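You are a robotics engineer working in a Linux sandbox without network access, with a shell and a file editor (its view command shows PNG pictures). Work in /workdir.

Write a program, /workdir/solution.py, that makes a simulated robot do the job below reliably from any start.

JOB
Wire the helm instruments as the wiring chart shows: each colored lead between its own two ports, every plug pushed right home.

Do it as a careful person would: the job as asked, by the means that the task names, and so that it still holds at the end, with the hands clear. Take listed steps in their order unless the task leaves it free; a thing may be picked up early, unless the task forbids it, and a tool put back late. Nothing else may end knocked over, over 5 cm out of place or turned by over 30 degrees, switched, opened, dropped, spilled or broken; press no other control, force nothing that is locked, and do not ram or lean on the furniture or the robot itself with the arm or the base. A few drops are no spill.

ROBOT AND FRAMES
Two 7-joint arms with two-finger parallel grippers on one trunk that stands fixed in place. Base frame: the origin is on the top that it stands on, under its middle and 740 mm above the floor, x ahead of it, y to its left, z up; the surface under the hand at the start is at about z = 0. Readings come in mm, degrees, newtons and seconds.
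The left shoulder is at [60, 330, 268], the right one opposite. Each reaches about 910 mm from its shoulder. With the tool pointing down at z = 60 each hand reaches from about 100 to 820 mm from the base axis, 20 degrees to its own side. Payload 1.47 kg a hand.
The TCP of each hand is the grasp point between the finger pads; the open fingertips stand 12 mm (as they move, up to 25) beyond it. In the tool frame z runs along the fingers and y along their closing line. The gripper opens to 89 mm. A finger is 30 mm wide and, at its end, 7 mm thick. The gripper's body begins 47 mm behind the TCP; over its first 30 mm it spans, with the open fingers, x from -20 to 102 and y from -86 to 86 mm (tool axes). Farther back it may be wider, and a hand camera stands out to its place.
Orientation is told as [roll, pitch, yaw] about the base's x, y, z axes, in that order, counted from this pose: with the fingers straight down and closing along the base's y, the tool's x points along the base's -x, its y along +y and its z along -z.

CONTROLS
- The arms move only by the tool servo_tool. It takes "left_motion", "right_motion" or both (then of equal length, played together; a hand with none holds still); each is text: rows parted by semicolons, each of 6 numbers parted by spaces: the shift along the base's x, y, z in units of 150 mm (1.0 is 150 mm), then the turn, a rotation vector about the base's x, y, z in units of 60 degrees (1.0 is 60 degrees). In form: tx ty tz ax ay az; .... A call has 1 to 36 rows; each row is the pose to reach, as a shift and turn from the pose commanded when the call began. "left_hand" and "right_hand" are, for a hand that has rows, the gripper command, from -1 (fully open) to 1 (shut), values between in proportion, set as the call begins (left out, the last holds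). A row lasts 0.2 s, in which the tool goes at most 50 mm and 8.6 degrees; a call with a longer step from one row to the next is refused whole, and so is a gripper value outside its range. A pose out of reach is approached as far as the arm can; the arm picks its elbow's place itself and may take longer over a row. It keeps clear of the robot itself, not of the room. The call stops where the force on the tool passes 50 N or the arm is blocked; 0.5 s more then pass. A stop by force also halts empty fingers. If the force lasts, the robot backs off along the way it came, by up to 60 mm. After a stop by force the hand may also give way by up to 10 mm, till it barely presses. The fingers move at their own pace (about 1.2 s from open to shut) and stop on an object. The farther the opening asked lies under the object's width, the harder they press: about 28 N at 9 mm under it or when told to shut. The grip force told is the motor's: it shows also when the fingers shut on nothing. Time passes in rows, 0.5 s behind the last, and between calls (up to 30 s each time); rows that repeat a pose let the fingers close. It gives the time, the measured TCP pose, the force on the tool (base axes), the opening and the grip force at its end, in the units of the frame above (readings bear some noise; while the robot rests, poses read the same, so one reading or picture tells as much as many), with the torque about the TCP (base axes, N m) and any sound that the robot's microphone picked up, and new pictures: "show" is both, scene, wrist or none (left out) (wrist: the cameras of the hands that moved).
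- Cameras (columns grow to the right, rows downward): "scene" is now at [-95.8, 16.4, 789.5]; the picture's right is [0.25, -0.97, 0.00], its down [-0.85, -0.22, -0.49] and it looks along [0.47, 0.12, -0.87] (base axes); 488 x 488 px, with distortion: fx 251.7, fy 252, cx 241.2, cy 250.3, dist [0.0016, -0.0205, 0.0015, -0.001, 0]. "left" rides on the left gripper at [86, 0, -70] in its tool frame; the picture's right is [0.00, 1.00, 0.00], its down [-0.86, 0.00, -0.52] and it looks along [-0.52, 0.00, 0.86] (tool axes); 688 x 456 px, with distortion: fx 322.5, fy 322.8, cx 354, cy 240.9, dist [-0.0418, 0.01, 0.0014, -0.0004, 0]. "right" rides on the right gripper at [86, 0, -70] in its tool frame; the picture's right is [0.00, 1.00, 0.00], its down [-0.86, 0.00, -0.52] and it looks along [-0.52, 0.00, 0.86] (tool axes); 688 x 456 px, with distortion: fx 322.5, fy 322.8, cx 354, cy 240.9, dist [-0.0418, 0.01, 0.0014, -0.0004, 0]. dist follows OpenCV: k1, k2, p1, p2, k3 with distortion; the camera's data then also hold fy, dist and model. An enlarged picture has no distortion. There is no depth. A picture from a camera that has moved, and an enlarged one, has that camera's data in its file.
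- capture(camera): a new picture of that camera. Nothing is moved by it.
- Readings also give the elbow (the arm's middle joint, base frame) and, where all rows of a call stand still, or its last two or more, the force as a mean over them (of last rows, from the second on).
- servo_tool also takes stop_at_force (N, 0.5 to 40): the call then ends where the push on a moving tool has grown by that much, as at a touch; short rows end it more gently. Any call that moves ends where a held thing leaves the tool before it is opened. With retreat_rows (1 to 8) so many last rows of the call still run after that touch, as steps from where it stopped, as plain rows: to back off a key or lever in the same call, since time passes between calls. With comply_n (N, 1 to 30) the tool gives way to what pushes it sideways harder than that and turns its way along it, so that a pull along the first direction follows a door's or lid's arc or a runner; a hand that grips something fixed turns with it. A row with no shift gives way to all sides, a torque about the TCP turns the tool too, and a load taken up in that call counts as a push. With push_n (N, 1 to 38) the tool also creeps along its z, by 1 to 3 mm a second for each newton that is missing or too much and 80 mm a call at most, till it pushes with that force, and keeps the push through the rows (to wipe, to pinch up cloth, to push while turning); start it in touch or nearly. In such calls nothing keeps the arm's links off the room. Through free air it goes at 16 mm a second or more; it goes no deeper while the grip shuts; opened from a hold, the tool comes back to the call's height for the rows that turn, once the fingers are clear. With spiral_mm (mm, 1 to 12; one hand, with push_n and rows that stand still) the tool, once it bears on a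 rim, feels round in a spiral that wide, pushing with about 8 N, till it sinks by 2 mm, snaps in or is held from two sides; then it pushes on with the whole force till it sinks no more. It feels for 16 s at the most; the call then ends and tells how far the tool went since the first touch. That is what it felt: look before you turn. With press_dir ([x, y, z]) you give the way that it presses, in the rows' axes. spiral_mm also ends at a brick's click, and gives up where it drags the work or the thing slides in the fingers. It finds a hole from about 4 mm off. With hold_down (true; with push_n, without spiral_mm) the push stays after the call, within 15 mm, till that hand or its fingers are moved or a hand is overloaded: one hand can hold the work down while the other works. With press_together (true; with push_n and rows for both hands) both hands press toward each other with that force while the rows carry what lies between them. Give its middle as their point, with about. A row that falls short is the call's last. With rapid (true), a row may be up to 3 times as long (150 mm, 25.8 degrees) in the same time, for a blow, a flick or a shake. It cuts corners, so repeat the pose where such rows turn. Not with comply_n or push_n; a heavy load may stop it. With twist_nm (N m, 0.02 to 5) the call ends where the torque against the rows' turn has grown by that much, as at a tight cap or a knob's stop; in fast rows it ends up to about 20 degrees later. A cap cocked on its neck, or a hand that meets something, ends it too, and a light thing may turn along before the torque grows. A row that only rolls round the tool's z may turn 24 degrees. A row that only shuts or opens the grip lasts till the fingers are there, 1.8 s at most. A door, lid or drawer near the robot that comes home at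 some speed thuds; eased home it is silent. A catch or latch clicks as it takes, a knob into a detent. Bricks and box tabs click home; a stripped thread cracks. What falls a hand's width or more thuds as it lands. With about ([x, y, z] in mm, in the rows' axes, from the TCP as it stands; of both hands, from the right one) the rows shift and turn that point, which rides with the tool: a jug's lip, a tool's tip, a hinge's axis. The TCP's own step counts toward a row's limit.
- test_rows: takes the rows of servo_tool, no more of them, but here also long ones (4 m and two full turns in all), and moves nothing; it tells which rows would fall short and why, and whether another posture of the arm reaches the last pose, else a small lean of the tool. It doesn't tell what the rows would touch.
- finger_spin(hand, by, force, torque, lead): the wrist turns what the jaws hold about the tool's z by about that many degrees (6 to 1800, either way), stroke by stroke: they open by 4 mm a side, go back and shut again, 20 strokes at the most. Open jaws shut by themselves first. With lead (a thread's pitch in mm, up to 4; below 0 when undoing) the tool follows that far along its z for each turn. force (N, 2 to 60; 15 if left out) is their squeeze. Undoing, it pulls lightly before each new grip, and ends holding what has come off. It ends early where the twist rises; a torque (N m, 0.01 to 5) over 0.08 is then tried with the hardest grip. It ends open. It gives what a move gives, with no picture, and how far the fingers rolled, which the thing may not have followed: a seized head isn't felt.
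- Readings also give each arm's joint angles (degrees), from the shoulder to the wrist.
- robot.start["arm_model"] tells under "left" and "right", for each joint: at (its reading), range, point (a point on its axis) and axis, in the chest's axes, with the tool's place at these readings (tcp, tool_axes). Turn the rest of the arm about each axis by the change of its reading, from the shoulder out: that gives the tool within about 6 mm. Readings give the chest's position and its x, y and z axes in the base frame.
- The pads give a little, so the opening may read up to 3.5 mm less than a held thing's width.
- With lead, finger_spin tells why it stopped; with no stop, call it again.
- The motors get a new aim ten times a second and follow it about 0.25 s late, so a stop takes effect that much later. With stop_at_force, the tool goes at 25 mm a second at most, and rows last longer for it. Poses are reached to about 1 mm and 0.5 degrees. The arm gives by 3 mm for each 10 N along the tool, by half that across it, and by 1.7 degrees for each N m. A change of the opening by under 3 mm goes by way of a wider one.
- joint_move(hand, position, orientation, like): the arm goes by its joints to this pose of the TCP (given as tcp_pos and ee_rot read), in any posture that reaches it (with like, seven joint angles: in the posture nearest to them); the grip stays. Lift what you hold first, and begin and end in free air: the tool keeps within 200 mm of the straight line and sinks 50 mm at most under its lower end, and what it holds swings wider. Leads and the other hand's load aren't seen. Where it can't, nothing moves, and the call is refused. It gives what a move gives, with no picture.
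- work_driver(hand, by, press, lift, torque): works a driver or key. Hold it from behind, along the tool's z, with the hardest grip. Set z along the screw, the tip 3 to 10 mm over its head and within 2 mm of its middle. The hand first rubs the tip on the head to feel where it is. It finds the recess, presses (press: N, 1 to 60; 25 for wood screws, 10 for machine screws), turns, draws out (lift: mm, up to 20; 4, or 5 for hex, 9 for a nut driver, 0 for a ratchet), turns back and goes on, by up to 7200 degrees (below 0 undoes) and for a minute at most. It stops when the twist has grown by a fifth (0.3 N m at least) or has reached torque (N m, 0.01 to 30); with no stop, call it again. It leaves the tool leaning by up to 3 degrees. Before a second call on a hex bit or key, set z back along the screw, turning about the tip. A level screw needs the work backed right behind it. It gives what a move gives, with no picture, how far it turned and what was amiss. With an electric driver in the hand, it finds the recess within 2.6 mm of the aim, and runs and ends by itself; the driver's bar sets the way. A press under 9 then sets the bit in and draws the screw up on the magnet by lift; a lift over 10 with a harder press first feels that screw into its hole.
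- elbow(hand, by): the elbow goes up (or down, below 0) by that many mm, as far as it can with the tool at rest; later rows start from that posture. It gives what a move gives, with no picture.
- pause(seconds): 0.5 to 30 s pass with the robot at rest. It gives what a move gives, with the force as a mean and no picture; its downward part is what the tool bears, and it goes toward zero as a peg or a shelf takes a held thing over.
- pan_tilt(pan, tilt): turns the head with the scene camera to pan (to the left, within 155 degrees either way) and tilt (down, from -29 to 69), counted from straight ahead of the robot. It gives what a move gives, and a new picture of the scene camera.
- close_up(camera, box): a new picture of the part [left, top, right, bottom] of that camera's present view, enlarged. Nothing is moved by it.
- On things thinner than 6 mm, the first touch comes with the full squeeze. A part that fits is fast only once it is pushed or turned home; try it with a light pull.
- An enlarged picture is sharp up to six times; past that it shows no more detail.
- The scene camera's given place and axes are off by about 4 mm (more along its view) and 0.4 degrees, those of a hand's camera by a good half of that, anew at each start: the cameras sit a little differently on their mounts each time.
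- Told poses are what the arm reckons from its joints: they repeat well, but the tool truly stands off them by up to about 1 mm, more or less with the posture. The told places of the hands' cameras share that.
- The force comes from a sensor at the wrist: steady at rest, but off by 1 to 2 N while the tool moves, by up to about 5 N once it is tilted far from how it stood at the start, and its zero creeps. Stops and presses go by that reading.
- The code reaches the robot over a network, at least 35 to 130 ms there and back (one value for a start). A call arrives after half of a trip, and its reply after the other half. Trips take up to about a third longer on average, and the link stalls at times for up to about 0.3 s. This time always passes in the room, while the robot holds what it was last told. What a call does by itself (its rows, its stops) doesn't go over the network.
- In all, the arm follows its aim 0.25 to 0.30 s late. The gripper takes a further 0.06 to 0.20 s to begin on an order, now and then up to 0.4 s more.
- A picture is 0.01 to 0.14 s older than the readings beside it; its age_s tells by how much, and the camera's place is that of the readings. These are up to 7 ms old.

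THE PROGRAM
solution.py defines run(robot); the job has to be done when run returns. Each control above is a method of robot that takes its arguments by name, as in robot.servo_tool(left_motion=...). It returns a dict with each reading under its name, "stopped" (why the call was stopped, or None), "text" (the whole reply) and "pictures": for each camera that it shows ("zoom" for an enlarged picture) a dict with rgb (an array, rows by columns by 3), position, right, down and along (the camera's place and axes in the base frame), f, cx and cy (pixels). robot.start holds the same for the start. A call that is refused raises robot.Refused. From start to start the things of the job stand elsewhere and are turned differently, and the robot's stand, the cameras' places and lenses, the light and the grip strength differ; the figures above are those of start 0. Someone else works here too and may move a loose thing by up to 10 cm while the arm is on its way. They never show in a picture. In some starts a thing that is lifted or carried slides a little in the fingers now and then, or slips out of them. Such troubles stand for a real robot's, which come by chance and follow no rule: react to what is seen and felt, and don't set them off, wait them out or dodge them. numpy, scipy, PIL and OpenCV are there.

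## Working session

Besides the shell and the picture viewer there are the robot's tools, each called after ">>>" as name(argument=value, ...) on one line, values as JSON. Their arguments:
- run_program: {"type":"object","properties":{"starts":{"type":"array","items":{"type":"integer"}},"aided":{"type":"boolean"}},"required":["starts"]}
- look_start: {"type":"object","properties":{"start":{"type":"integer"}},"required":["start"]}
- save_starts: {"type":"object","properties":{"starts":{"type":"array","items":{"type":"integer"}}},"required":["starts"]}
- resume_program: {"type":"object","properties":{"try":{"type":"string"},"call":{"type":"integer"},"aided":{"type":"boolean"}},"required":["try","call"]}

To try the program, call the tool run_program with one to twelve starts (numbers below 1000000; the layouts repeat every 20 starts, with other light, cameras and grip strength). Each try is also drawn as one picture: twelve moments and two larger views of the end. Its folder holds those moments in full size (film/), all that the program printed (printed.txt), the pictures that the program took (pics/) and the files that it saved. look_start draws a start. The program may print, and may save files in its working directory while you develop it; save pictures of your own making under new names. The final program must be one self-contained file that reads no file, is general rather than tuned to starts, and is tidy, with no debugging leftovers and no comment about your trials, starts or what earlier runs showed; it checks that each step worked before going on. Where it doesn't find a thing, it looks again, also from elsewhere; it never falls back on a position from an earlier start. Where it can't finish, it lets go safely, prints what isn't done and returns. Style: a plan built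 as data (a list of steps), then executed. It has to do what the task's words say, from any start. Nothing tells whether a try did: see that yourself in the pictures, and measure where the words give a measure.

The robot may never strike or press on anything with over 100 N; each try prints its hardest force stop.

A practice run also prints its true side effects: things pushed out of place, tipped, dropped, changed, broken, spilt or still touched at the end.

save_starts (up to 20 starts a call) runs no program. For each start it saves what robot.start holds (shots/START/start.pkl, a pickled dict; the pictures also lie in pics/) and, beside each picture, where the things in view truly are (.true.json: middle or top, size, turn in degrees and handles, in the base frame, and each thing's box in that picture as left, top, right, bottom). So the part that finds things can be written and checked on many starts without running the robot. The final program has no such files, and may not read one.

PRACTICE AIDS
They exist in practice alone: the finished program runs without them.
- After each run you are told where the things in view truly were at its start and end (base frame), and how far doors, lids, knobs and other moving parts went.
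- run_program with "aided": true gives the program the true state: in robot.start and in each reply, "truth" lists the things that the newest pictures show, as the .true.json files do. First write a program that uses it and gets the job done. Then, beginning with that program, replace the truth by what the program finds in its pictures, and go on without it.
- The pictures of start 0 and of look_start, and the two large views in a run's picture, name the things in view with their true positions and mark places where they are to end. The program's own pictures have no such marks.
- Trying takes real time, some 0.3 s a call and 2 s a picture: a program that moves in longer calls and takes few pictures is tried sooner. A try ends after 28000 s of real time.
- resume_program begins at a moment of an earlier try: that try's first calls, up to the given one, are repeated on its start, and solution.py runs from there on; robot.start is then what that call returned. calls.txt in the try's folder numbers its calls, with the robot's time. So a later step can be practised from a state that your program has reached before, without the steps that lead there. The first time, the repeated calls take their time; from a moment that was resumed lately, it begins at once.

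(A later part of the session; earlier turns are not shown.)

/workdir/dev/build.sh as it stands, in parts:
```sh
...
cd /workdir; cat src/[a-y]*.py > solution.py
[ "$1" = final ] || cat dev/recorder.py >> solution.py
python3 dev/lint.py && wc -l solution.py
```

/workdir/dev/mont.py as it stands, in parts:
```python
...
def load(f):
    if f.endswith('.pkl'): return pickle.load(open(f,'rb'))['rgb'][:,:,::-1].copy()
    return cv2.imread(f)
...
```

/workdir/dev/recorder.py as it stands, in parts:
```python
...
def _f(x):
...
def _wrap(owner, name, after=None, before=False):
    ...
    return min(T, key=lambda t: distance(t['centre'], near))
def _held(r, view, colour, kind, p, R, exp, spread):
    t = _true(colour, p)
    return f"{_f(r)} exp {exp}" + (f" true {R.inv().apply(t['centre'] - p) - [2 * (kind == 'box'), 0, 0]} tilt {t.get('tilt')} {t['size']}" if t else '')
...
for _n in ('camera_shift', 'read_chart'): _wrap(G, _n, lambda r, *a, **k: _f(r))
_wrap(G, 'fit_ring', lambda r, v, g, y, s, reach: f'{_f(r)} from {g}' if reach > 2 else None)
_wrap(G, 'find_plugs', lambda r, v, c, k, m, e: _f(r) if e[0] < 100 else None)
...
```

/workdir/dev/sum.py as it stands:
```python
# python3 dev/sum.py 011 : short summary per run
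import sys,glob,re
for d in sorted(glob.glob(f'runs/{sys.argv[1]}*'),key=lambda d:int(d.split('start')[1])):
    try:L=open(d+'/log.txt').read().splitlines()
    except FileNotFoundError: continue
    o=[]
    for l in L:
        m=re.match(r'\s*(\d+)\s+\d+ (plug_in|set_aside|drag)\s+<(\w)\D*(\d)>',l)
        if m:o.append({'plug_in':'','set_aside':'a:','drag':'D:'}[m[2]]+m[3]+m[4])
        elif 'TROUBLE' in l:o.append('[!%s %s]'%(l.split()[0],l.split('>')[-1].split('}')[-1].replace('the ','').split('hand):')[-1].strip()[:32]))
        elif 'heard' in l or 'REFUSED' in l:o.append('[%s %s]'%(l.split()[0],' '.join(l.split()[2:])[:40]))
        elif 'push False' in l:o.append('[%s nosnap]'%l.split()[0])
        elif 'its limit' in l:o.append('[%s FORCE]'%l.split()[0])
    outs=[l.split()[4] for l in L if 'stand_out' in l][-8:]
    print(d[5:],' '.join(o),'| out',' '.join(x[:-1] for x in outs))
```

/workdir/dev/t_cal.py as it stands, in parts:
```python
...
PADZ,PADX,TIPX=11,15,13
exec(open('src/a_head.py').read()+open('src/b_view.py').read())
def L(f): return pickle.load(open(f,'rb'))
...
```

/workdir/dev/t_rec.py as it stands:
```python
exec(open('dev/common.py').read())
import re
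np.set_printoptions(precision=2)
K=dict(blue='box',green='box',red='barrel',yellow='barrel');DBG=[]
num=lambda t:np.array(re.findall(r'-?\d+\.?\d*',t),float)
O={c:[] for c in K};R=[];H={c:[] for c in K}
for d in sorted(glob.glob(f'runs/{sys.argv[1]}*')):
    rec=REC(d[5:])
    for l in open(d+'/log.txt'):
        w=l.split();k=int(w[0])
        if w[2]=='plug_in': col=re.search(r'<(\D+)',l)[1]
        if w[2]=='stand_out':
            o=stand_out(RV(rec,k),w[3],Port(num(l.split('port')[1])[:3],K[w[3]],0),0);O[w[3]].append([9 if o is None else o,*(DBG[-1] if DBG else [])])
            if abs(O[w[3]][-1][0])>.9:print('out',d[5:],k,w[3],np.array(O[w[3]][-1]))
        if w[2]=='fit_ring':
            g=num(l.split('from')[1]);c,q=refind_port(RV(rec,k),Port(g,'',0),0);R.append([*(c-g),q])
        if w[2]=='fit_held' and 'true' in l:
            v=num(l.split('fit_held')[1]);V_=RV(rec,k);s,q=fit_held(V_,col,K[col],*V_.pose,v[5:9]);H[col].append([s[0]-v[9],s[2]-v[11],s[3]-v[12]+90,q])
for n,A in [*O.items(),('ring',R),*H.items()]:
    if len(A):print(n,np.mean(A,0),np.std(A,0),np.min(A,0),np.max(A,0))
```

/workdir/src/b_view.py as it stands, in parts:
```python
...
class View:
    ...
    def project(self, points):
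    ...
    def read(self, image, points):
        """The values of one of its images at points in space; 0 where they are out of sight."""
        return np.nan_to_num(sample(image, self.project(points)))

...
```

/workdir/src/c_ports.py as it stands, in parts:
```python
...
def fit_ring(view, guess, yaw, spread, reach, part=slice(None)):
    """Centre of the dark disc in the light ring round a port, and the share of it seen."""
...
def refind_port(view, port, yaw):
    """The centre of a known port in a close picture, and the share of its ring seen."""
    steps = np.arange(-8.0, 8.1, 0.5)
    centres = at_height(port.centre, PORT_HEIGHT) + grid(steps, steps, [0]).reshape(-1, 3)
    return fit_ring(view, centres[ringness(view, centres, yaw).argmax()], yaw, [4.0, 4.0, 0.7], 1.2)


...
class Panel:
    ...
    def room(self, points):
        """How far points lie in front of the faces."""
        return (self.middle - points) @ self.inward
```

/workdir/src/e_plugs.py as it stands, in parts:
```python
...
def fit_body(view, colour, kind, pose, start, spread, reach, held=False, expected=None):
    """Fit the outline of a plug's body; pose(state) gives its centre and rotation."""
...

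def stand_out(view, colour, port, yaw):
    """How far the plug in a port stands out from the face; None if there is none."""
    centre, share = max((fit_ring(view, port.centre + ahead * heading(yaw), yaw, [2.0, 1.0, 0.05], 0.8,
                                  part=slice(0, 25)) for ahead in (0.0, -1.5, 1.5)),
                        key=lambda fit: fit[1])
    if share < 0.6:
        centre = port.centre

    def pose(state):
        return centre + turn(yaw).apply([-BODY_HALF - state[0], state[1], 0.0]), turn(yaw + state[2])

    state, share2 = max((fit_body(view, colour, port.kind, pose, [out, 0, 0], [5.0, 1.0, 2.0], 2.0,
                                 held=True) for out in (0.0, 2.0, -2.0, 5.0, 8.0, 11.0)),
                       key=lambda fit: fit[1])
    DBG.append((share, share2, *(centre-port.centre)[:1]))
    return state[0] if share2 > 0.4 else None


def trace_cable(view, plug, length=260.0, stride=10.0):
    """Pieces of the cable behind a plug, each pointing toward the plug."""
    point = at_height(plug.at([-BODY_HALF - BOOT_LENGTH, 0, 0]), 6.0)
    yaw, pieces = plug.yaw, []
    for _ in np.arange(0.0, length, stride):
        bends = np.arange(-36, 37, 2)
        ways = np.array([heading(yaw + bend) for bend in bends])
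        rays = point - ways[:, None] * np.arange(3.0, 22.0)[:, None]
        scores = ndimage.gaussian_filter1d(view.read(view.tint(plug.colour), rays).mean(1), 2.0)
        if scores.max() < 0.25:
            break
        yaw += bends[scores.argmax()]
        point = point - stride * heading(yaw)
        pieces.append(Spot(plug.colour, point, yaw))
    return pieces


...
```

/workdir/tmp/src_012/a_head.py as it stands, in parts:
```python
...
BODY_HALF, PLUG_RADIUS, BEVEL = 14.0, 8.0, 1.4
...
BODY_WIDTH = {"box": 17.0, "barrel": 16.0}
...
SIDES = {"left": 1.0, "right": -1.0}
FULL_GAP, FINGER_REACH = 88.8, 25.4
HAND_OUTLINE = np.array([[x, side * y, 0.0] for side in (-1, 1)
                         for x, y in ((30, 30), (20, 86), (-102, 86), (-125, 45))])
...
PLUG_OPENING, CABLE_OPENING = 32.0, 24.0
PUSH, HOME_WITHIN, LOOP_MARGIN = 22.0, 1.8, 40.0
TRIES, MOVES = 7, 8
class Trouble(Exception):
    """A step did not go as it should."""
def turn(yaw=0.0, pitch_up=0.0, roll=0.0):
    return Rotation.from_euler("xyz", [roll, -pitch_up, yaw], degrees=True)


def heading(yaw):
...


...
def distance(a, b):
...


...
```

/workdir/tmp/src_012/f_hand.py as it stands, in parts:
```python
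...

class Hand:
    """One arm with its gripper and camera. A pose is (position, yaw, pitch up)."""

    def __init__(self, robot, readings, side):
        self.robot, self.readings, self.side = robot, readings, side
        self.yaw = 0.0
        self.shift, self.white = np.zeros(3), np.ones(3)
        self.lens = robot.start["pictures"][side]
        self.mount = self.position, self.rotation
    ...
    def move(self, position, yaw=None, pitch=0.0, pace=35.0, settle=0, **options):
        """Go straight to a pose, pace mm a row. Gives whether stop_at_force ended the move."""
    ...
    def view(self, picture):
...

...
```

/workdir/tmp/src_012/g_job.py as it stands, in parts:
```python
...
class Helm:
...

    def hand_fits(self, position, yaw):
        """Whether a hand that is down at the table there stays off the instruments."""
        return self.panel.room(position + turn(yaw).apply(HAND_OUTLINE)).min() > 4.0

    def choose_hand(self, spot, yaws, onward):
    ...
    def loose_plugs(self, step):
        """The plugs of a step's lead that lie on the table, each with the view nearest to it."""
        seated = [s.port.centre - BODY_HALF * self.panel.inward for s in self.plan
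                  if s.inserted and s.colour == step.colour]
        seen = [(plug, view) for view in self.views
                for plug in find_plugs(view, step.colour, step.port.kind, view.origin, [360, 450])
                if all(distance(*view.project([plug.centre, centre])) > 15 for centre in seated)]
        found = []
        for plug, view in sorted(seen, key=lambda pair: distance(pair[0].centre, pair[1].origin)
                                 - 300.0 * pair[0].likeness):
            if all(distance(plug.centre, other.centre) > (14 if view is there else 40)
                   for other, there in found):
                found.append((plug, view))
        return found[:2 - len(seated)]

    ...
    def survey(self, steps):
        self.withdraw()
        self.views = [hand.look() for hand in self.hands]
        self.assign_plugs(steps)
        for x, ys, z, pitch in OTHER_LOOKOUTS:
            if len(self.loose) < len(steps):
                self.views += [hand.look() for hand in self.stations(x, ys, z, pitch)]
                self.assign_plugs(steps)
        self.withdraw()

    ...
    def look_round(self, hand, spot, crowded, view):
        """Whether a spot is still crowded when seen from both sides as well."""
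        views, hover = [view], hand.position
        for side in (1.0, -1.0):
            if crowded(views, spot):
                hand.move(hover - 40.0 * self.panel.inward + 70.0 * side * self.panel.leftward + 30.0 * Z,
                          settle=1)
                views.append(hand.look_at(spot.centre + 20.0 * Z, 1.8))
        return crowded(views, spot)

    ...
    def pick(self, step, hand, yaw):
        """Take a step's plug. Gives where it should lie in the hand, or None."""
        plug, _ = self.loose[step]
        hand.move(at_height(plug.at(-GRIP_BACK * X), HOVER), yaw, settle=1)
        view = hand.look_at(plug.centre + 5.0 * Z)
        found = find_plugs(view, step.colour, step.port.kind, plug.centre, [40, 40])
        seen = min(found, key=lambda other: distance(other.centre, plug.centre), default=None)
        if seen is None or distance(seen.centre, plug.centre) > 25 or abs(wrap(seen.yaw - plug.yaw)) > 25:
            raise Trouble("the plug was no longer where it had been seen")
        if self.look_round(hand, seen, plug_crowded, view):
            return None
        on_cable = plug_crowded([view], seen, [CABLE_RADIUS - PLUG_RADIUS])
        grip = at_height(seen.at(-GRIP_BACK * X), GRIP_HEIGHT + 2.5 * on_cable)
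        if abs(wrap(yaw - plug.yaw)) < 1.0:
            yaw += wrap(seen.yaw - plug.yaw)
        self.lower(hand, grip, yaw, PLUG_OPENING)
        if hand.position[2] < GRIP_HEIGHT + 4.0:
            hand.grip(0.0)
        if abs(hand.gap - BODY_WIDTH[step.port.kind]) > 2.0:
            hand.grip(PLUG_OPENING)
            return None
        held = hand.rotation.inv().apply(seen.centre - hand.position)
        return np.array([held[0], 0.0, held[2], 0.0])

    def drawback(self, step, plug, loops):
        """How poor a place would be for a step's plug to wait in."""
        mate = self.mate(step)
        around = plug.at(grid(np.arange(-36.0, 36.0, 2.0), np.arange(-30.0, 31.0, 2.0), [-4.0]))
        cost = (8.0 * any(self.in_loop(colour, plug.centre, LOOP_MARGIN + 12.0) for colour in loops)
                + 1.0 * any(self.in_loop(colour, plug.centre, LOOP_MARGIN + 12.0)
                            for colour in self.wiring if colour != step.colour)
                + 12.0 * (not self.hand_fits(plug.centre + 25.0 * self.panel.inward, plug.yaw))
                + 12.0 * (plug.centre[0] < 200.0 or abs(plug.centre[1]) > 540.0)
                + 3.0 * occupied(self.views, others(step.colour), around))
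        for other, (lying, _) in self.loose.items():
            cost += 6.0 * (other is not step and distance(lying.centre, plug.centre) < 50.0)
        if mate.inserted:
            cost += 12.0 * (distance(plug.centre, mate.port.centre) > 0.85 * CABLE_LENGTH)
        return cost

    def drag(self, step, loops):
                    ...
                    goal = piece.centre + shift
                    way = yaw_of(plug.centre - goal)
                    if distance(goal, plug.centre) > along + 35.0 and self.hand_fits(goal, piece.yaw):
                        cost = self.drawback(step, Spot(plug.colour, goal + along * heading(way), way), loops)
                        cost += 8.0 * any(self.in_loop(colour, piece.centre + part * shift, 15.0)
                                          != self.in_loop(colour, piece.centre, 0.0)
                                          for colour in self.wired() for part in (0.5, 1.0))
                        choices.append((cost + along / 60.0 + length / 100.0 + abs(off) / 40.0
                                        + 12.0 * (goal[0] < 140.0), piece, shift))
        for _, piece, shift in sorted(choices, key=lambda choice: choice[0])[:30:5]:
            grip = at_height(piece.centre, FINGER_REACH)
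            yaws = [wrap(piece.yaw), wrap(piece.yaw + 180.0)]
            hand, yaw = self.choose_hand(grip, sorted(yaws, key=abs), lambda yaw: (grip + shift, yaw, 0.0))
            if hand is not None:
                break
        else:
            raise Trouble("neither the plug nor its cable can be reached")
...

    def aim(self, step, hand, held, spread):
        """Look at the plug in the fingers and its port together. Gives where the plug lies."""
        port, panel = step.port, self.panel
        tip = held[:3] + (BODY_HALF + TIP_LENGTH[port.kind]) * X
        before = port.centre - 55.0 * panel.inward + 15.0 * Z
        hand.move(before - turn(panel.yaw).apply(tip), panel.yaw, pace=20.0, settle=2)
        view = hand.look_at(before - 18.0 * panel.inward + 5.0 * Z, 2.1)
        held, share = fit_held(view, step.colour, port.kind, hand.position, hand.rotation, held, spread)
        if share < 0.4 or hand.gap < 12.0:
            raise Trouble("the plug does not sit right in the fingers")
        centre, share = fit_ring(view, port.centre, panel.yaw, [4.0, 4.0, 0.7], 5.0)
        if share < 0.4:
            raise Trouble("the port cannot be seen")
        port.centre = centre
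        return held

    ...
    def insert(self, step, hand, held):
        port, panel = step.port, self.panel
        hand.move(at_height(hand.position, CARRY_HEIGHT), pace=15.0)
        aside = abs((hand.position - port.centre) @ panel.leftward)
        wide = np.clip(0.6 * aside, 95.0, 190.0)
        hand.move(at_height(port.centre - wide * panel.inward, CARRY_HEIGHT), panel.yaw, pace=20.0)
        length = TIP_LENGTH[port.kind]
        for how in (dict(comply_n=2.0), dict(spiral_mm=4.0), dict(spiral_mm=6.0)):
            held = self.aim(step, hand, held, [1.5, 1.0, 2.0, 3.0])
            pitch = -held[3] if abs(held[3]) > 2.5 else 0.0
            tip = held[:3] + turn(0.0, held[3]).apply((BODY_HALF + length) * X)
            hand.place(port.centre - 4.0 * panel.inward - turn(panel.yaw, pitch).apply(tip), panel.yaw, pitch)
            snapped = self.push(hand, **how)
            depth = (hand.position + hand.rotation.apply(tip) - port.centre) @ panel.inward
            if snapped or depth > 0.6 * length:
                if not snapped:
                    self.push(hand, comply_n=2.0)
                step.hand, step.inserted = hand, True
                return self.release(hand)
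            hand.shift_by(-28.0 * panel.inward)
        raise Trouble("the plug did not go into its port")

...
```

```bash
cd /workdir && python3 - <<'E'
import re
s=open('src/e_plugs.py').read()
a=s.index('def stand_out');b=s.index('def trace_cable')
s=s[:a]+'''def stand_out(view, colour, port, yaw):
    """How far the plug in a port stands out from the face; None if there is none."""
    rings = [fit_ring(view, port.centre + ahead * heading(yaw), yaw, [2.0, 1.0, 0.05], 0.8,
                      part=slice(0, 25)) for ahead in (0.0, -1.5, 1.5)]
    centre, _ = max([*rings, (port.centre, 0.6)], key=lambda fit: fit[1])
    nearer = (view.origin - centre) / distance(view.origin, centre)

    def pose(state):
        out, aside, closer, skew, pitch = state
        rotation = turn(yaw + skew, pitch)
        return centre + closer * nearer + rotation.apply([-BODY_HALF - out, aside, 0.0]), rotation

    bodies = [fit_body(view, colour, port.kind, pose, [out, 0, 0, 0, 0], [5, 1, 3, 2, 1], 2.0,
                       held=True) for out in (0.0, 2.0, -2.0, 5.0, 8.0, 11.0)]
    state, share = max(bodies, key=lambda fit: fit[1])
    DBG.append((share,*state[1:]))
    return state[0] if share > 0.4 else None


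'''+s[b:]
open('src/e_plugs.py','w').write(s)
E
python3 dev/t_rec.py 012 | head -6
```

```text
out 012_start4 399 yellow [ 2.12  0.78 -0.89  2.44  1.58  0.17]
blue [-0.14  0.99  0.05  0.74 -0.05  0.13] [0.09 0.01 0.09 0.36 0.2  0.07] [-0.33  0.94 -0.14 -0.32 -0.34 -0.1 ] [0.14 1.   0.21 1.3  0.44 0.23]
green [-0.06  0.86 -0.02 -0.29  0.03  0.  ] [0.1  0.08 0.04 0.41 0.09 0.05] [-0.31  0.73 -0.09 -1.15 -0.16 -0.1 ] [0.13 0.98 0.06 0.43 0.24 0.08]
red [-0.14  0.96  0.03  1.25 -0.11  0.11] [0.11 0.07 0.05 0.49 0.1  0.04] [-0.31  0.72 -0.06  0.47 -0.31 -0.03] [0.17 1.   0.15 2.2  0.06 0.18]
yellow [-0.09  0.98 -0.03  1.41 -0.    0.16] [0.42 0.06 0.16 0.53 0.31 0.07] [-0.47  0.76 -0.89  0.62 -0.27  0.02] [2.12 1.   0.1  2.54 1.58 0.34]
ring [-1.02 -0.11  0.04  0.98] [1.42 0.78 0.09 0.06] [-4.9  -2.83 -0.16  0.67] [2.76 1.52 0.19 1.  ]
```

```bash
cd /workdir && python3 - <<'E'
import json,glob
f=sorted(glob.glob('shots/0/pics/*scene*.true.json'))[0]
T=json.load(open(f))
T=T if isinstance(T,list) else T.get('things',T)
for t in T: print({k:v for k,v in t.items() if k!='box'})
E
ls runs/012_start0 runs/012_start0/film
```

```text
{'name': 'blue lead', 'centre': [275.0, 235.0, 3.0], 'corners': [[217.0, 276.0, 2.0], [233.0, 178.0, 2.0], [375.0, 177.0, 8.0], [369.0, 301.0, 8.0]], 'top_z': 8.0}
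{'name': 'blue plug', 'centre': [393.0, 302.0, 8.0], 'size': [17.0, 16.0, 52.0], 'yaw': -88.0, 'tilt': 90, 'foot_top_z': [0.0, 16.0]}
{'name': 'blue plug', 'centre': [399.0, 178.0, 8.0], 'size': [17.0, 16.0, 52.0], 'yaw': -88.0, 'tilt': 90, 'foot_top_z': [0.0, 16.0]}
{'name': 'green lead', 'centre': [292.0, 455.0, 3.0], 'corners': [[235.0, 413.0, 2.0], [388.0, 391.0, 8.0], [391.0, 515.0, 8.0], [242.0, 502.0, 2.0]], 'top_z': 8.0}
{'name': 'green plug', 'centre': [415.0, 514.0, 8.0], 'size': [17.0, 16.0, 52.0], 'yaw': -91.0, 'tilt': 90, 'foot_top_z': [0.0, 16.0]}
{'name': 'green plug', 'centre': [412.0, 390.0, 8.0], 'size': [17.0, 16.0, 52.0], 'yaw': -91.0, 'tilt': 90, 'foot_top_z': [0.0, 16.0]}
{'name': 'red lead', 'centre': [178.0, -161.0, 3.0], 'corners': [[120.0, -198.0, 2.0], [269.0, -232.0, 8.0], [281.0, -109.0, 8.0], [127.0, -113.0, 2.0]], 'top_z': 8.0}
{'name': 'red plug', 'centre': [303.0, -111.0, 8.0], 'size': [16.0, 16.0, 48.0], 'yaw': -95.0, 'tilt': 90, 'foot_top_z': [0.0, 16.0]}
{'name': 'red plug', 'centre': [291.0, -234.0, 8.0], 'size': [16.0, 16.0, 48.0], 'yaw': -95.0, 'tilt': 90, 'foot_top_z': [0.0, 16.0]}
{'name': 'yellow lead', 'centre': [292.0, 10.0, 3.0], 'corners': [[234.0, -25.0, 2.0], [382.0, -63.0, 8.0], [396.0, 60.0, 8.0], [237.0, 56.0, 2.0]], 'top_z': 8.0}
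{'name': 'yellow plug', 'centre': [418.0, 58.0, 8.0], 'size': [16.0, 16.0, 48.0], 'yaw': -96.0, 'tilt': 90, 'foot_top_z': [0.0, 16.0]}
{'name': 'yellow plug', 'centre': [404.0, -65.0, 8.0], 'size': [16.0, 16.0, 48.0], 'yaw': -96.0, 'tilt': 90, 'foot_top_z': [0.0, 16.0]}
runs/012_start0:
calls.txt
film
film.png
log.txt
pics
printed.txt
rec.pkl
solution.py

runs/012_start0/film:
00_0s.png
01_24s.png
02_48s.png
03_72s.png
04_94s.png
05_118s.png
06_152s.png
07_194s.png
08_244s.png
09_306s.png
10_382s.png
11_449s.png
```

View /workdir/start0/pics/000_scene.png

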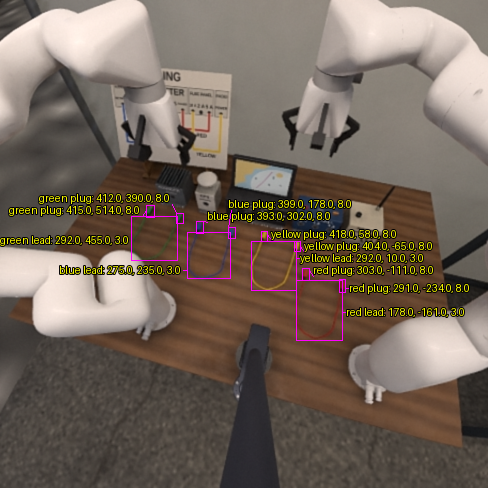

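```bash
cd /workdir && python3 - <<'E'
def sub(f,*pairs):
    s=open(f).read()
    for a,b in pairs:
        assert s.count(a)==1,(f,a,s.count(a))
        s=s.replace(a,b)
    open(f,'w').write(s)
open('dev/sub.py','w').write('''def sub(f,*pairs):
    s=open(f).read()
    for a,b in pairs:
        assert s.count(a)==1,(f,a,s.count(a))
        s=s.replace(a,b)
    open(f,'w').write(s)
''')
sub('src/e_plugs.py',('    DBG.append((share,*state[1:]))\n',''))
sub('src/a_head.py',
 ('PUSH, HOME_WITHIN, LOOP_MARGIN = 22.0, 1.8, 40.0','PUSH, HOME_WITHIN, LOOP_MARGIN, SURE_LIKENESS = 22.0, 0.7, 40.0, 1.35'),
 ('FULL_GAP, FINGER_REACH = 88.8, 25.4\n','SHOULDERS, LEAST_REACH = np.array([[60.0, 330.0], [60.0, -330.0]]), 205.0\nFULL_GAP, FINGER_REACH = 88.8, 25.4\n'))
sub('src/g_job.py',
 ('''    def hand_fits(self, position, yaw):
        """Whether a hand that is down at the table there stays off the instruments."""
        return self.panel.room(position + turn(yaw).apply(HAND_OUTLINE)).min() > 4.0
''','''    def clearance(self, position, yaw):
        """How much nearer to the instruments a hand that points down there might come."""
        return self.panel.room(position + turn(yaw).apply(HAND_OUTLINE)).min() - 4.0

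    def hand_fits(self, position, yaw):
        return self.clearance(position, yaw) > 0.0
'''),
 ('''                if all(distance(*view.project([plug.centre, centre])) > 15 for centre in seated)]
''','''                if all(distance(*view.project([plug.centre, centre])) > 15 for centre in seated)
                and (plug.likeness > SURE_LIKENESS or self.panel.room(plug.centre) > 10.0)]
'''),
 ('''            if len(self.loose) < len(steps):
''','''            if sum(plug.likeness > SURE_LIKENESS for plug, _ in self.loose.values()) < len(steps):
'''),
 ('''                hand.move(hover - 40.0 * self.panel.inward + 70.0 * side * self.panel.leftward + 30.0 * Z,
                          settle=1)
''','''                place = hover + turn(hand.yaw).apply([50.0, 45.0 * side, 75.0])
                place += min(self.clearance(place, hand.yaw), 0.0) * self.panel.inward
                hand.move(place, settle=1)
'''),
 ('''        if abs(hand.gap - BODY_WIDTH[step.port.kind]) > 2.0:
''','''        if hand.gap < 1.0:
            raise Trouble("the fingers closed on nothing")
        if abs(hand.gap - BODY_WIDTH[step.port.kind]) > 2.0:
'''),
 ('''(plug.centre[0] < 200.0 or abs(plug.centre[1]) > 540.0)''','''(plug.centre[0] < 200.0 or not handy(plug.centre))'''),
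 ('''12.0 * (goal[0] < 140.0)''','''12.0 * (not (handy(piece.centre) and handy(goal)))'''),
 ('def aim(self, step, hand, held, spread):','def aim(self, step, hand, held):'),
 ('hand.rotation, held, spread)','hand.rotation, held)'),
 ('if share < 0.4 or hand.gap < 12.0:','if share < 0.4 or abs(held[3]) > 10.0 or hand.gap < 12.0:'),
 ('fit_ring(view, port.centre, panel.yaw, [4.0, 4.0, 0.7], 5.0)','refind_port(view, port, panel.yaw)'),
 ('self.aim(step, hand, held, [1.5, 1.0, 2.0, 3.0])','self.aim(step, hand, held)'),
 ('pitch = -held[3] if abs(held[3]) > 2.5 else 0.0','pitch = max(-held[3], -6.0) if abs(held[3]) > 3.0 else 0.0'),
)
sub('src/f_hand.py',('class Hand:','''def handy(point):
    """Whether a place on the table is neither too near to the robot nor too far out."""
    return (point[0] > 140.0 and abs(point[1]) < 560.0
            and np.linalg.norm(SHOULDERS - point[:2], axis=1).min() > LEAST_REACH)


class Hand:'''))
sub('dev/recorder.py',('p, R, exp, spread)','p, R, exp)'),
 ("_wrap(G, 'fit_ring', lambda r, v, g, y, s, reach: f'{_f(r)} from {g}' if reach > 2 else None)","_wrap(G, 'refind_port', lambda r, v, g, y: f'{_f(r)} from {g.centre}')"))
E
sed -i "s/w\[2\]=='fit_ring'/w[2] in ('fit_ring','refind_port')/" dev/t_rec.py; dev/build.sh
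```

```text
1243 solution.py
```

>>> run_program(starts=[3,8,10,11,12,13,14,15,16,17,18,19], aided=true)

```text
start 3: the program ran to its end; ended at 375 s after 275 calls; force stops 0; side effects: none; picture: runs/013_start3/film.png
truly, at the start (base frame, mm): blue lead middle [239.0, 90.0, 3.0]; blue plug middle [357.0, 158.0, 8.0], turned -87.0 degrees; blue plug middle [363.0, 35.0, 8.0], turned -87.0 degrees; green lead middle [231.0, 332.0, 3.0]; green plug middle [363.0, 362.0, 8.0], turned -104.0 degrees; green plug middle [332.0, 242.0, 8.0], turned -104.0 degrees; red lead middle [221.0, -140.0, 3.0]; red plug middle [351.0, -106.0, 8.0], turned -102.0 degrees; red plug middle [324.0, -227.0, 8.0], turned -102.0 degrees; yellow lead middle [238.0, 11.0, 5.0]; yellow plug middle [355.0, 72.0, 8.0], turned -91.0 degrees; yellow plug middle [358.0, -53.0, 8.0], turned -89.0 degrees; wiring chart middle [685.0, 282.0, 186.0], turned -84.0 degrees
truly, at the end (base frame, mm): blue lead middle [360.0, 212.0, 20.0]; blue plug middle [467.0, 335.0, 42.0], turned -90.0 degrees; blue plug middle [467.0, 90.0, 42.0], turned -90.0 degrees; green lead middle [356.0, 90.0, 21.0]; green plug middle [467.0, 200.0, 42.0], turned -90.0 degrees; green plug middle [467.0, -20.0, 42.0], turned -90.0 degrees; red lead middle [352.0, -172.0, 21.0]; red plug middle [465.0, -80.0, 42.0], turned -90.0 degrees; red plug middle [465.0, -267.0, 42.0], turned -90.0 degrees; yellow lead middle [352.0, -253.0, 21.0]; yellow plug middle [465.0, -163.0, 43.0], turned -89.0 degrees; yellow plug middle [465.0, -345.0, 42.0], turned -90.0 degrees; wiring chart middle [685.0, 282.0, 186.0], turned -84.0 degrees
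t 375 cpu 27 troubles 0

start 8: the program ran to its end; ended at 387 s after 279 calls; force stops 0; side effects: none; picture: runs/013_start8/film.png
truly, at the start (base frame, mm): blue lead middle [236.0, 93.0, 5.0]; blue plug middle [352.0, 164.0, 8.0], turned -86.0 degrees; blue plug middle [362.0, 40.0, 8.0], turned -85.0 degrees; green lead middle [200.0, 202.0, 3.0]; green plug middle [335.0, 226.0, 8.0], turned -107.0 degrees; green plug middle [296.0, 104.0, 8.0], turned -105.0 degrees; red lead middle [283.0, -233.0, 3.0]; red plug middle [418.0, -234.0, 8.0], turned -118.0 degrees; red plug middle [360.0, -344.0, 8.0], turned -118.0 degrees; yellow lead middle [255.0, -11.0, 5.0]; yellow plug middle [388.0, -31.0, 8.0], turned -127.0 degrees; yellow plug middle [313.0, -131.0, 8.0], turned -127.0 degrees
truly, at the end (base frame, mm): blue lead middle [360.0, 209.0, 20.0]; blue plug middle [467.0, 335.0, 42.0], turned -90.0 degrees; blue plug middle [467.0, 90.0, 42.0], turned -90.0 degrees; green lead middle [356.0, 90.0, 21.0]; green plug middle [467.0, 200.0, 42.0], turned -90.0 degrees; green plug middle [467.0, -20.0, 42.0], turned -90.0 degrees; red lead middle [355.0, -162.0, 20.0]; red plug middle [465.0, -79.0, 42.0], turned -92.0 degrees; red plug middle [465.0, -267.0, 42.0], turned -91.0 degrees; yellow lead middle [354.0, -247.0, 21.0]; yellow plug middle [465.0, -163.0, 42.0], turned -91.0 degrees; yellow plug middle [465.0, -345.0, 42.0], turned -90.0 degrees; wiring chart middle [691.0, 348.0, 186.0], turned -93.0 degrees
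t 387 cpu 31 troubles 0

start 10: the program ran to its end; ended at 474 s after 332 calls; force stops 0; side effects: none; picture: runs/013_start10/film.png
truly, at the start (base frame, mm): blue lead middle [230.0, 137.0, 3.0]; blue plug middle [366.0, 137.0, 8.0], turned -117.0 degrees; blue plug middle [310.0, 26.0, 8.0], turned -117.0 degrees; green lead middle [284.0, 366.0, 3.0]; green plug middle [418.0, 347.0, 8.0], turned -125.0 degrees; green plug middle [347.0, 246.0, 8.0], turned -125.0 degrees; red lead middle [266.0, -183.0, 5.0]; red plug middle [390.0, -126.0, 8.0], turned -91.0 degrees; red plug middle [382.0, -250.0, 8.0], turned -94.0 degrees; yellow lead middle [246.0, -125.0, 3.0]; yellow plug middle [370.0, -76.0, 8.0], turned -96.0 degrees; yellow plug middle [359.0, -200.0, 8.0], turned -97.0 degrees
truly, at the end (base frame, mm): blue lead middle [360.0, 213.0, 20.0]; blue plug middle [467.0, 335.0, 42.0], turned -90.0 degrees; blue plug middle [467.0, 90.0, 42.0], turned -90.0 degrees; green lead middle [356.0, 90.0, 21.0]; green plug middle [467.0, 200.0, 42.0], turned -90.0 degrees; green plug middle [467.0, -20.0, 42.0], turned -90.0 degrees; red lead middle [352.0, -172.0, 21.0]; red plug middle [465.0, -80.0, 42.0], turned -90.0 degrees; red plug middle [465.0, -267.0, 42.0], turned -90.0 degrees; yellow lead middle [352.0, -254.0, 20.0]; yellow plug middle [465.0, -163.0, 42.0], turned -90.0 degrees; yellow plug middle [465.0, -345.0, 42.0], turned -90.0 degrees; wiring chart middle [676.0, 274.0, 186.0], turned -91.0 degrees
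t 474 cpu 34 troubles 0

start 11: the program ran to its end; ended at 701 s after 473 calls; force stops 0; side effects: none; picture: runs/013_start11/film.png
truly, at the start (base frame, mm): blue lead middle [274.0, 7.0, 5.0]; blue plug middle [349.0, 123.0, 8.0], turned -57.0 degrees; blue plug middle [407.0, 14.0, 8.0], turned -62.0 degrees; green lead middle [267.0, 288.0, 3.0]; green plug middle [389.0, 349.0, 8.0], turned -91.0 degrees; green plug middle [388.0, 224.0, 8.0], turned -91.0 degrees; red lead middle [205.0, -229.0, 3.0]; red plug middle [339.0, -213.0, 8.0], turned -111.0 degrees; red plug middle [295.0, -329.0, 8.0], turned -111.0 degrees; yellow lead middle [250.0, -19.0, 3.0]; yellow plug middle [362.0, 62.0, 8.0], turned -76.0 degrees; yellow plug middle [374.0, -61.0, 8.0], turned -82.0 degrees
truly, at the end (base frame, mm): blue lead middle [404.0, 130.0, 34.0]; blue plug middle [465.0, 332.0, 42.0], turned -81.0 degrees; blue plug middle [391.0, -95.0, 16.0], turned -161.0 degrees; green lead middle [356.0, 90.0, 22.0]; green plug middle [467.0, 200.0, 42.0], turned -90.0 degrees; green plug middle [467.0, -20.0, 42.0], turned -90.0 degrees; red lead middle [355.0, -182.0, 20.0]; red plug middle [465.0, -80.0, 42.0], turned -90.0 degrees; red plug middle [465.0, -267.0, 42.0], turned -90.0 degrees; yellow lead middle [397.0, -186.0, 37.0]; yellow plug middle [464.0, -160.0, 42.0], turned -98.0 degrees; yellow plug middle [465.0, -344.0, 42.0], turned -93.0 degrees; wiring chart middle [675.0, 400.0, 186.0], turned -89.0 degrees
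Not done: blue plug into port 1 from the left (neither the plug nor its cable can be reached)
Not done: blue plug into port 3 from the left (neither the plug nor its cable can be reached)
Not done: yellow plug into port 7 from the left (neither the plug nor its cable can be reached)
t 701 cpu 101 troubles 35

start 12: the program ran to its end; ended at 492 s after 352 calls; force stops 0; side effects: none; picture: runs/013_start12/film.png
truly, at the start (base frame, mm): blue lead middle [248.0, 137.0, 3.0]; blue plug middle [372.0, 194.0, 8.0], turned -92.0 degrees; blue plug middle [367.0, 70.0, 8.0], turned -92.0 degrees; green lead middle [272.0, 225.0, 5.0]; green plug middle [329.0, 348.0, 8.0], turned -52.0 degrees; green plug middle [405.0, 251.0, 8.0], turned -52.0 degrees; red lead middle [252.0, -397.0, 3.0]; red plug middle [309.0, -275.0, 8.0], turned -52.0 degrees; red plug middle [384.0, -374.0, 8.0], turned -52.0 degrees; yellow lead middle [219.0, -44.0, 3.0]; yellow plug middle [342.0, 10.0, 8.0], turned -94.0 degrees; yellow plug middle [334.0, -114.0, 8.0], turned -94.0 degrees
truly, at the end (base frame, mm): blue lead middle [360.0, 213.0, 21.0]; blue plug middle [467.0, 335.0, 42.0], turned -90.0 degrees; blue plug middle [467.0, 90.0, 42.0], turned -90.0 degrees; green lead middle [356.0, 91.0, 20.0]; green plug middle [467.0, 200.0, 42.0], turned -90.0 degrees; green plug middle [467.0, -20.0, 42.0], turned -90.0 degrees; red lead middle [352.0, -172.0, 20.0]; red plug middle [465.0, -80.0, 42.0], turned -90.0 degrees; red plug middle [465.0, -267.0, 42.0], turned -90.0 degrees; yellow lead middle [352.0, -252.0, 21.0]; yellow plug middle [465.0, -163.0, 42.0], turned -90.0 degrees; yellow plug middle [465.0, -345.0, 42.0], turned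 -90.0 degrees; wiring chart middle [681.0, 309.0, 186.0], turned -92.0 degrees
t 492 cpu 40 troubles 1

start 13: the program ran to its end; ended at 378 s after 273 calls; force stops 0; side effects: none; picture: runs/013_start13/film.png
truly, at the start (base frame, mm): blue lead middle [280.0, 145.0, 3.0]; blue plug middle [398.0, 212.0, 8.0], turned -87.0 degrees; blue plug middle [404.0, 88.0, 8.0], turned -87.0 degrees; green lead middle [257.0, 333.0, 3.0]; green plug middle [382.0, 388.0, 8.0], turned -93.0 degrees; green plug middle [374.0, 264.0, 8.0], turned -93.0 degrees; red lead middle [285.0, -178.0, 3.0]; red plug middle [419.0, -173.0, 8.0], turned -115.0 degrees; red plug middle [367.0, -285.0, 8.0], turned -115.0 degrees; yellow lead middle [228.0, -2.0, 3.0]; yellow plug middle [361.0, 16.0, 8.0], turned -110.0 degrees; yellow plug middle [320.0, -101.0, 8.0], turned -110.0 degrees
truly, at the end (base frame, mm): blue lead middle [360.0, 263.0, 21.0]; blue plug middle [467.0, 385.0, 42.0], turned -90.0 degrees; blue plug middle [467.0, 140.0, 42.0], turned -90.0 degrees; green lead middle [356.0, 140.0, 21.0]; green plug middle [467.0, 250.0, 42.0], turned -90.0 degrees; green plug middle [467.0, 30.0, 42.0], turned -90.0 degrees; red lead middle [352.0, -124.0, 21.0]; red plug middle [465.0, -30.0, 42.0], turned -90.0 degrees; red plug middle [465.0, -217.0, 42.0], turned -90.0 degrees; yellow lead middle [352.0, -205.0, 22.0]; yellow plug middle [465.0, -113.0, 42.0], turned -90.0 degrees; yellow plug middle [465.0, -295.0, 42.0], turned -90.0 degrees; wiring chart middle [674.0, 343.0, 186.0], turned -92.0 degrees
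t 378 cpu 28 troubles 0

start 14: the program ran to its end; ended at 440 s after 315 calls; force stops 0; side effects: none; picture: runs/013_start14/film.png
truly, at the start (base frame, mm): blue lead middle [291.0, 126.0, 3.0]; blue plug middle [406.0, 201.0, 8.0], turned -84.0 degrees; blue plug middle [418.0, 77.0, 8.0], turned -84.0 degrees; green lead middle [224.0, 162.0, 5.0]; green plug middle [333.0, 242.0, 8.0], turned -81.0 degrees; green plug middle [353.0, 120.0, 8.0], turned -81.0 degrees; red lead middle [216.0, -212.0, 3.0]; red plug middle [351.0, -214.0, 8.0], turned -118.0 degrees; red plug middle [292.0, -323.0, 8.0], turned -118.0 degrees; yellow lead middle [295.0, -28.0, 3.0]; yellow plug middle [419.0, 22.0, 8.0], turned -96.0 degrees; yellow plug middle [407.0, -102.0, 8.0], turned -96.0 degrees
truly, at the end (base frame, mm): blue lead middle [360.0, 213.0, 21.0]; blue plug middle [467.0, 335.0, 42.0], turned -90.0 degrees; blue plug middle [467.0, 90.0, 42.0], turned -90.0 degrees; green lead middle [356.0, 90.0, 21.0]; green plug middle [466.0, 200.0, 43.0], turned -90.0 degrees; green plug middle [467.0, -20.0, 42.0], turned -90.0 degrees; red lead middle [353.0, -175.0, 21.0]; red plug middle [465.0, -80.0, 42.0], turned -90.0 degrees; red plug middle [465.0, -267.0, 42.0], turned -90.0 degrees; yellow lead middle [352.0, -258.0, 21.0]; yellow plug middle [465.0, -163.0, 42.0], turned -90.0 degrees; yellow plug middle [465.0, -345.0, 42.0], turned -90.0 degrees; wiring chart middle [682.0, 316.0, 186.0], turned -91.0 degrees
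t 440 cpu 39 troubles 0

start 15: the program ran to its end; ended at 381 s after 265 calls; force stops 0; side effects: none; picture: runs/013_start15/film.png
truly, at the start (base frame, mm): blue lead middle [233.0, -7.0, 3.0]; blue plug middle [291.0, 104.0, 8.0], turned -59.0 degrees; blue plug middle [378.0, 12.0, 8.0], turned -58.0 degrees; green lead middle [253.0, 363.0, 3.0]; green plug middle [358.0, 449.0, 8.0], turned -78.0 degrees; green plug middle [384.0, 328.0, 8.0], turned -78.0 degrees; red lead middle [263.0, -227.0, 3.0]; red plug middle [342.0, -119.0, 8.0], turned -63.0 degrees; red plug middle [397.0, -230.0, 8.0], turned -63.0 degrees; yellow lead middle [235.0, -29.0, 5.0]; yellow plug middle [328.0, 69.0, 8.0], turned -71.0 degrees; yellow plug middle [367.0, -50.0, 8.0], turned -71.0 degrees
truly, at the end (base frame, mm): blue lead middle [362.0, 305.0, 20.0]; blue plug middle [467.0, 435.0, 42.0], turned -90.0 degrees; blue plug middle [467.0, 190.0, 42.0], turned -90.0 degrees; green lead middle [356.0, 190.0, 21.0]; green plug middle [467.0, 300.0, 42.0], turned -90.0 degrees; green plug middle [467.0, 80.0, 42.0], turned -90.0 degrees; red lead middle [352.0, -74.0, 21.0]; red plug middle [465.0, 20.0, 42.0], turned -90.0 degrees; red plug middle [465.0, -167.0, 42.0], turned -90.0 degrees; yellow lead middle [352.0, -147.0, 21.0]; yellow plug middle [465.0, -63.0, 42.0], turned -90.0 degrees; yellow plug middle [465.0, -245.0, 42.0], turned -90.0 degrees
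t 381 cpu 26 troubles 0

start 16: the program ran to its end; ended at 507 s after 349 calls; force stops 0; side effects: none; picture: runs/013_start16/film.png
truly, at the start (base frame, mm): blue lead middle [246.0, -20.0, 3.0]; blue plug middle [337.0, 82.0, 8.0], turned -72.0 degrees; blue plug middle [379.0, -35.0, 8.0], turned -68.0 degrees; green lead middle [263.0, 307.0, 3.0]; green plug middle [376.0, 383.0, 8.0], turned -83.0 degrees; green plug middle [391.0, 260.0, 8.0], turned -83.0 degrees; red lead middle [287.0, -320.0, 3.0]; red plug middle [348.0, -200.0, 8.0], turned -55.0 degrees; red plug middle [420.0, -301.0, 8.0], turned -55.0 degrees; yellow lead middle [224.0, -55.0, 5.0]; yellow plug middle [355.0, 12.0, 8.0], turned -84.0 degrees; yellow plug middle [331.0, -130.0, 8.0], turned -95.0 degrees
truly, at the end (base frame, mm): blue lead middle [379.0, 230.0, 25.0]; blue plug middle [467.0, 385.0, 42.0], turned -89.0 degrees; blue plug middle [467.0, 140.0, 42.0], turned -90.0 degrees; green lead middle [357.0, 140.0, 18.0]; green plug middle [467.0, 250.0, 42.0], turned -90.0 degrees; green plug middle [467.0, 30.0, 42.0], turned -90.0 degrees; red lead middle [353.0, -122.0, 19.0]; red plug middle [465.0, -30.0, 42.0], turned -90.0 degrees; red plug middle [465.0, -217.0, 42.0], turned -90.0 degrees; yellow lead middle [393.0, -107.0, 34.0]; yellow plug middle [382.0, 120.0, 29.0], turned 2.0 degrees; yellow plug middle [465.0, -295.0, 42.0], turned -91.0 degrees
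Not done: yellow plug into port 7 from the left (the plug was no longer where it had been seen)
t 507 cpu 39 troubles 7

start 17: the program ran to its end; ended at 670 s after 496 calls; force stops 0; side effects: none; picture: runs/013_start17/film.png
truly, at the start (base frame, mm): blue lead middle [234.0, -29.0, 3.0]; blue plug middle [341.0, 55.0, 8.0], turned -79.0 degrees; blue plug middle [364.0, -67.0, 8.0], turned -79.0 degrees; green lead middle [214.0, 169.0, 3.0]; green plug middle [318.0, 258.0, 8.0], turned -77.0 degrees; green plug middle [347.0, 137.0, 8.0], turned -77.0 degrees; red lead middle [278.0, -232.0, 5.0]; red plug middle [412.0, -207.0, 8.0], turned -108.0 degrees; red plug middle [371.0, -328.0, 8.0], turned -104.0 degrees; yellow lead middle [278.0, -213.0, 3.0]; yellow plug middle [391.0, -139.0, 8.0], turned -84.0 degrees; yellow plug middle [402.0, -263.0, 8.0], turned -83.0 degrees; wiring chart middle [684.0, 154.0, 186.0], turned -92.0 degrees
truly, at the end (base frame, mm): blue lead middle [360.0, 113.0, 20.0]; blue plug middle [467.0, 235.0, 42.0], turned -90.0 degrees; blue plug middle [467.0, -10.0, 42.0], turned -90.0 degrees; green lead middle [356.0, -11.0, 21.0]; green plug middle [467.0, 100.0, 42.0], turned -90.0 degrees; green plug middle [467.0, -120.0, 42.0], turned -90.0 degrees; red lead middle [344.0, -493.0, 17.0]; red plug middle [205.0, -498.0, 8.0], turned 16.0 degrees; red plug middle [465.0, -367.0, 42.0], turned -90.0 degrees; yellow lead middle [352.0, -354.0, 19.0]; yellow plug middle [465.0, -263.0, 42.0], turned -90.0 degrees; yellow plug middle [465.0, -445.0, 42.0], turned -90.0 degrees; wiring chart middle [684.0, 154.0, 186.0], turned -92.0 degrees
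Not done: red plug into port 6 from the left (its plug was not found where it could be taken)
t 670 cpu 41 troubles 0

start 18: the program ran to its end; ended at 330 s after 244 calls; force stops 0; side effects: none; picture: runs/013_start18/film.png
truly, at the start (base frame, mm): blue lead middle [259.0, 82.0, 3.0]; blue plug middle [346.0, 186.0, 8.0], turned -67.0 degrees; blue plug middle [395.0, 72.0, 8.0], turned -67.0 degrees; green lead middle [279.0, 325.0, 3.0]; green plug middle [384.0, 411.0, 8.0], turned -78.0 degrees; green plug middle [411.0, 289.0, 8.0], turned -78.0 degrees; red lead middle [204.0, -215.0, 4.0]; red plug middle [338.0, -221.0, 8.0], turned -119.0 degrees; red plug middle [278.0, -328.0, 8.0], turned -120.0 degrees; yellow lead middle [217.0, -110.0, 4.0]; yellow plug middle [349.0, -45.0, 8.0], turned -87.0 degrees; yellow plug middle [322.0, -173.0, 8.0], turned -85.0 degrees
truly, at the end (base frame, mm): blue lead middle [360.0, 213.0, 20.0]; blue plug middle [467.0, 335.0, 42.0], turned -90.0 degrees; blue plug middle [467.0, 90.0, 42.0], turned -90.0 degrees; green lead middle [356.0, 90.0, 21.0]; green plug middle [467.0, 200.0, 42.0], turned -90.0 degrees; green plug middle [467.0, -20.0, 42.0], turned -90.0 degrees; red lead middle [352.0, -174.0, 20.0]; red plug middle [465.0, -80.0, 42.0], turned -90.0 degrees; red plug middle [465.0, -267.0, 42.0], turned -90.0 degrees; yellow lead middle [352.0, -255.0, 22.0]; yellow plug middle [465.0, -163.0, 42.0], turned -90.0 degrees; yellow plug middle [465.0, -345.0, 42.0], turned -90.0 degrees; wiring chart middle [694.0, 295.0, 186.0], turned -87.0 degrees
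t 330 cpu 23 troubles 0

start 19: the program ran to its end; ended at 413 s after 277 calls; force stops 0; side effects: none; picture: runs/013_start19/film.png
truly, at the start (base frame, mm): blue lead middle [253.0, 159.0, 6.0]; blue plug middle [382.0, 117.0, 8.0], turned -135.0 degrees; blue plug middle [295.0, 30.0, 8.0], turned -133.0 degrees; green lead middle [251.0, 240.0, 3.0]; green plug middle [316.0, 362.0, 8.0], turned -52.0 degrees; green plug middle [388.0, 254.0, 8.0], turned -62.0 degrees; red lead middle [184.0, -180.0, 3.0]; red plug middle [316.0, -202.0, 8.0], turned -127.0 degrees; red plug middle [242.0, -302.0, 8.0], turned -127.0 degrees; yellow lead middle [254.0, -41.0, 8.0]; yellow plug middle [371.0, 15.0, 8.0], turned -91.0 degrees; yellow plug middle [369.0, -109.0, 8.0], turned -91.0 degrees
truly, at the end (base frame, mm): blue lead middle [360.0, 213.0, 20.0]; blue plug middle [467.0, 335.0, 42.0], turned -90.0 degrees; blue plug middle [467.0, 90.0, 42.0], turned -90.0 degrees; green lead middle [356.0, 91.0, 21.0]; green plug middle [467.0, 200.0, 42.0], turned -90.0 degrees; green plug middle [467.0, -20.0, 42.0], turned -90.0 degrees; red lead middle [352.0, -172.0, 21.0]; red plug middle [465.0, -80.0, 42.0], turned -90.0 degrees; red plug middle [465.0, -267.0, 42.0], turned -90.0 degrees; yellow lead middle [355.0, -250.0, 24.0]; yellow plug middle [465.0, -163.0, 42.0], turned -90.0 degrees; yellow plug middle [465.0, -345.0, 42.0], turned -90.0 degrees; wiring chart middle [683.0, 340.0, 186.0], turned -91.0 degrees
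t 413 cpu 27 troubles 1
```

```bash
cd /workdir && python3 dev/sum.py 013 | cut -c1-330
```

```text
013_start3 a:r8 y9 y6 r5 r8 a:g4 b0 b2 g4 g1 D:g1 g1 | out 0.0 0.0 -0.0 -0.3 -0.3 -0.2 -0.3 -0.2
013_start8 a:y9 r5 r8 y9 y6 a:g1 b0 b2 D:b2 b2 g4 g1 | out -0.0 0.0 -0.0 -0.2 0.2 -0.0 -0.0 -0.0
013_start10 a:g1 a:g4 b0 b2 g4 g1 D:g1 g1 a:r8 y9 a:r8 y6 r5 D:r5 r5 r8 | out -0.0 -0.0 -0.0 -0.1 -0.0 -0.0 -0.0 -0.0
013_start11 a:y9 r5 r8 y9 y6 a:g1 a:g4 b0 b2 [!183 plug was no longer where it had ] b2 [!192 plug was no longer where it had ] b2 [!207 plug was no longer where it had ] b2 [!222 plug was no longer where it had ] b2 [!231 plug was no longer where it had ] b2 [!246 plug was no longer where it had ] g4 g1 b2 a:b2 D:b2 [!302 neith
013_start12 a:y9 r5 r8 y9 [!90 plug does not sit right in finge] y6 y9 [142 nosnap] a:b2 a:b0 D:b0 g4 g1 b0 D:b0 b0 D:b0 b0 b2 | out -0.0 -0.0 -0.0 -0.0 0.0 0.0 0.2 0.0
013_start13 a:y9 D:y9 r5 r8 y9 y6 a:g1 a:g4 b0 b2 g4 g1 | out -0.0 0.0 -0.0 -0.0 -0.1 -0.1 -0.1 -0.1
013_start14 a:y9 r5 r8 y9 y6 D:y6 y6 D:y6 y6 a:b0 a:b2 g4 g1 b0 b2 | out -0.1 0.0 -0.2 -0.1 0.1 -0.0 0.0 0.1
013_start15 a:g4 a:g1 b0 b2 a:y9 r5 r8 y9 y6 g4 g1 | out 0.0 0.0 -0.0 0.0 -0.0 -0.1 -0.2 -0.1
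013_start16 a:y6 a:b0 g4 g1 b0 b2 a:y9 r5 r8 [198 nosnap] y9 y6 [!232 plug was no longer where it had ] y6 [!241 plug was no longer where it had ] y6 [!250 plug was no longer where it had ] y6 [!259 plug was no longer where it had ] y6 [!268 plug was no longer where it had ] y6 [!277 plug was no longer where it had ] y6 [!286 pl
013_start17 a:g4 b0 b2 a:r8 y9 a:r8 y6 g4 D:g4 g4 g1 r8 r5 D:r5 r5 D:r5 r5 D:r5 r5 D:r5 r5 a:r5 r5 a:r5 D:r5 r5 a:r5 r5 a:r5 D:r5 [445 nosnap] | out 0.1 0.0 0.1 -0.0 -0.0 0.0 0.0 0.2
013_start18 a:g4 b0 b2 a:y9 g4 g1 r5 r8 y9 y6 | out -0.1 -0.0 -0.1 -0.0 -0.0 -0.1 -0.1 -0.1
013_start19 a:r5 y9 y6 r5 r8 a:g4 b0 b2 g4 [192 nosnap] [197 nosnap] [203 nosnap] [!204 plug did not go into its port] g1 g4 | out -0.1 0.1 -0.2 -0.0 -0.0 -0.0 -0.0 -0.0
```

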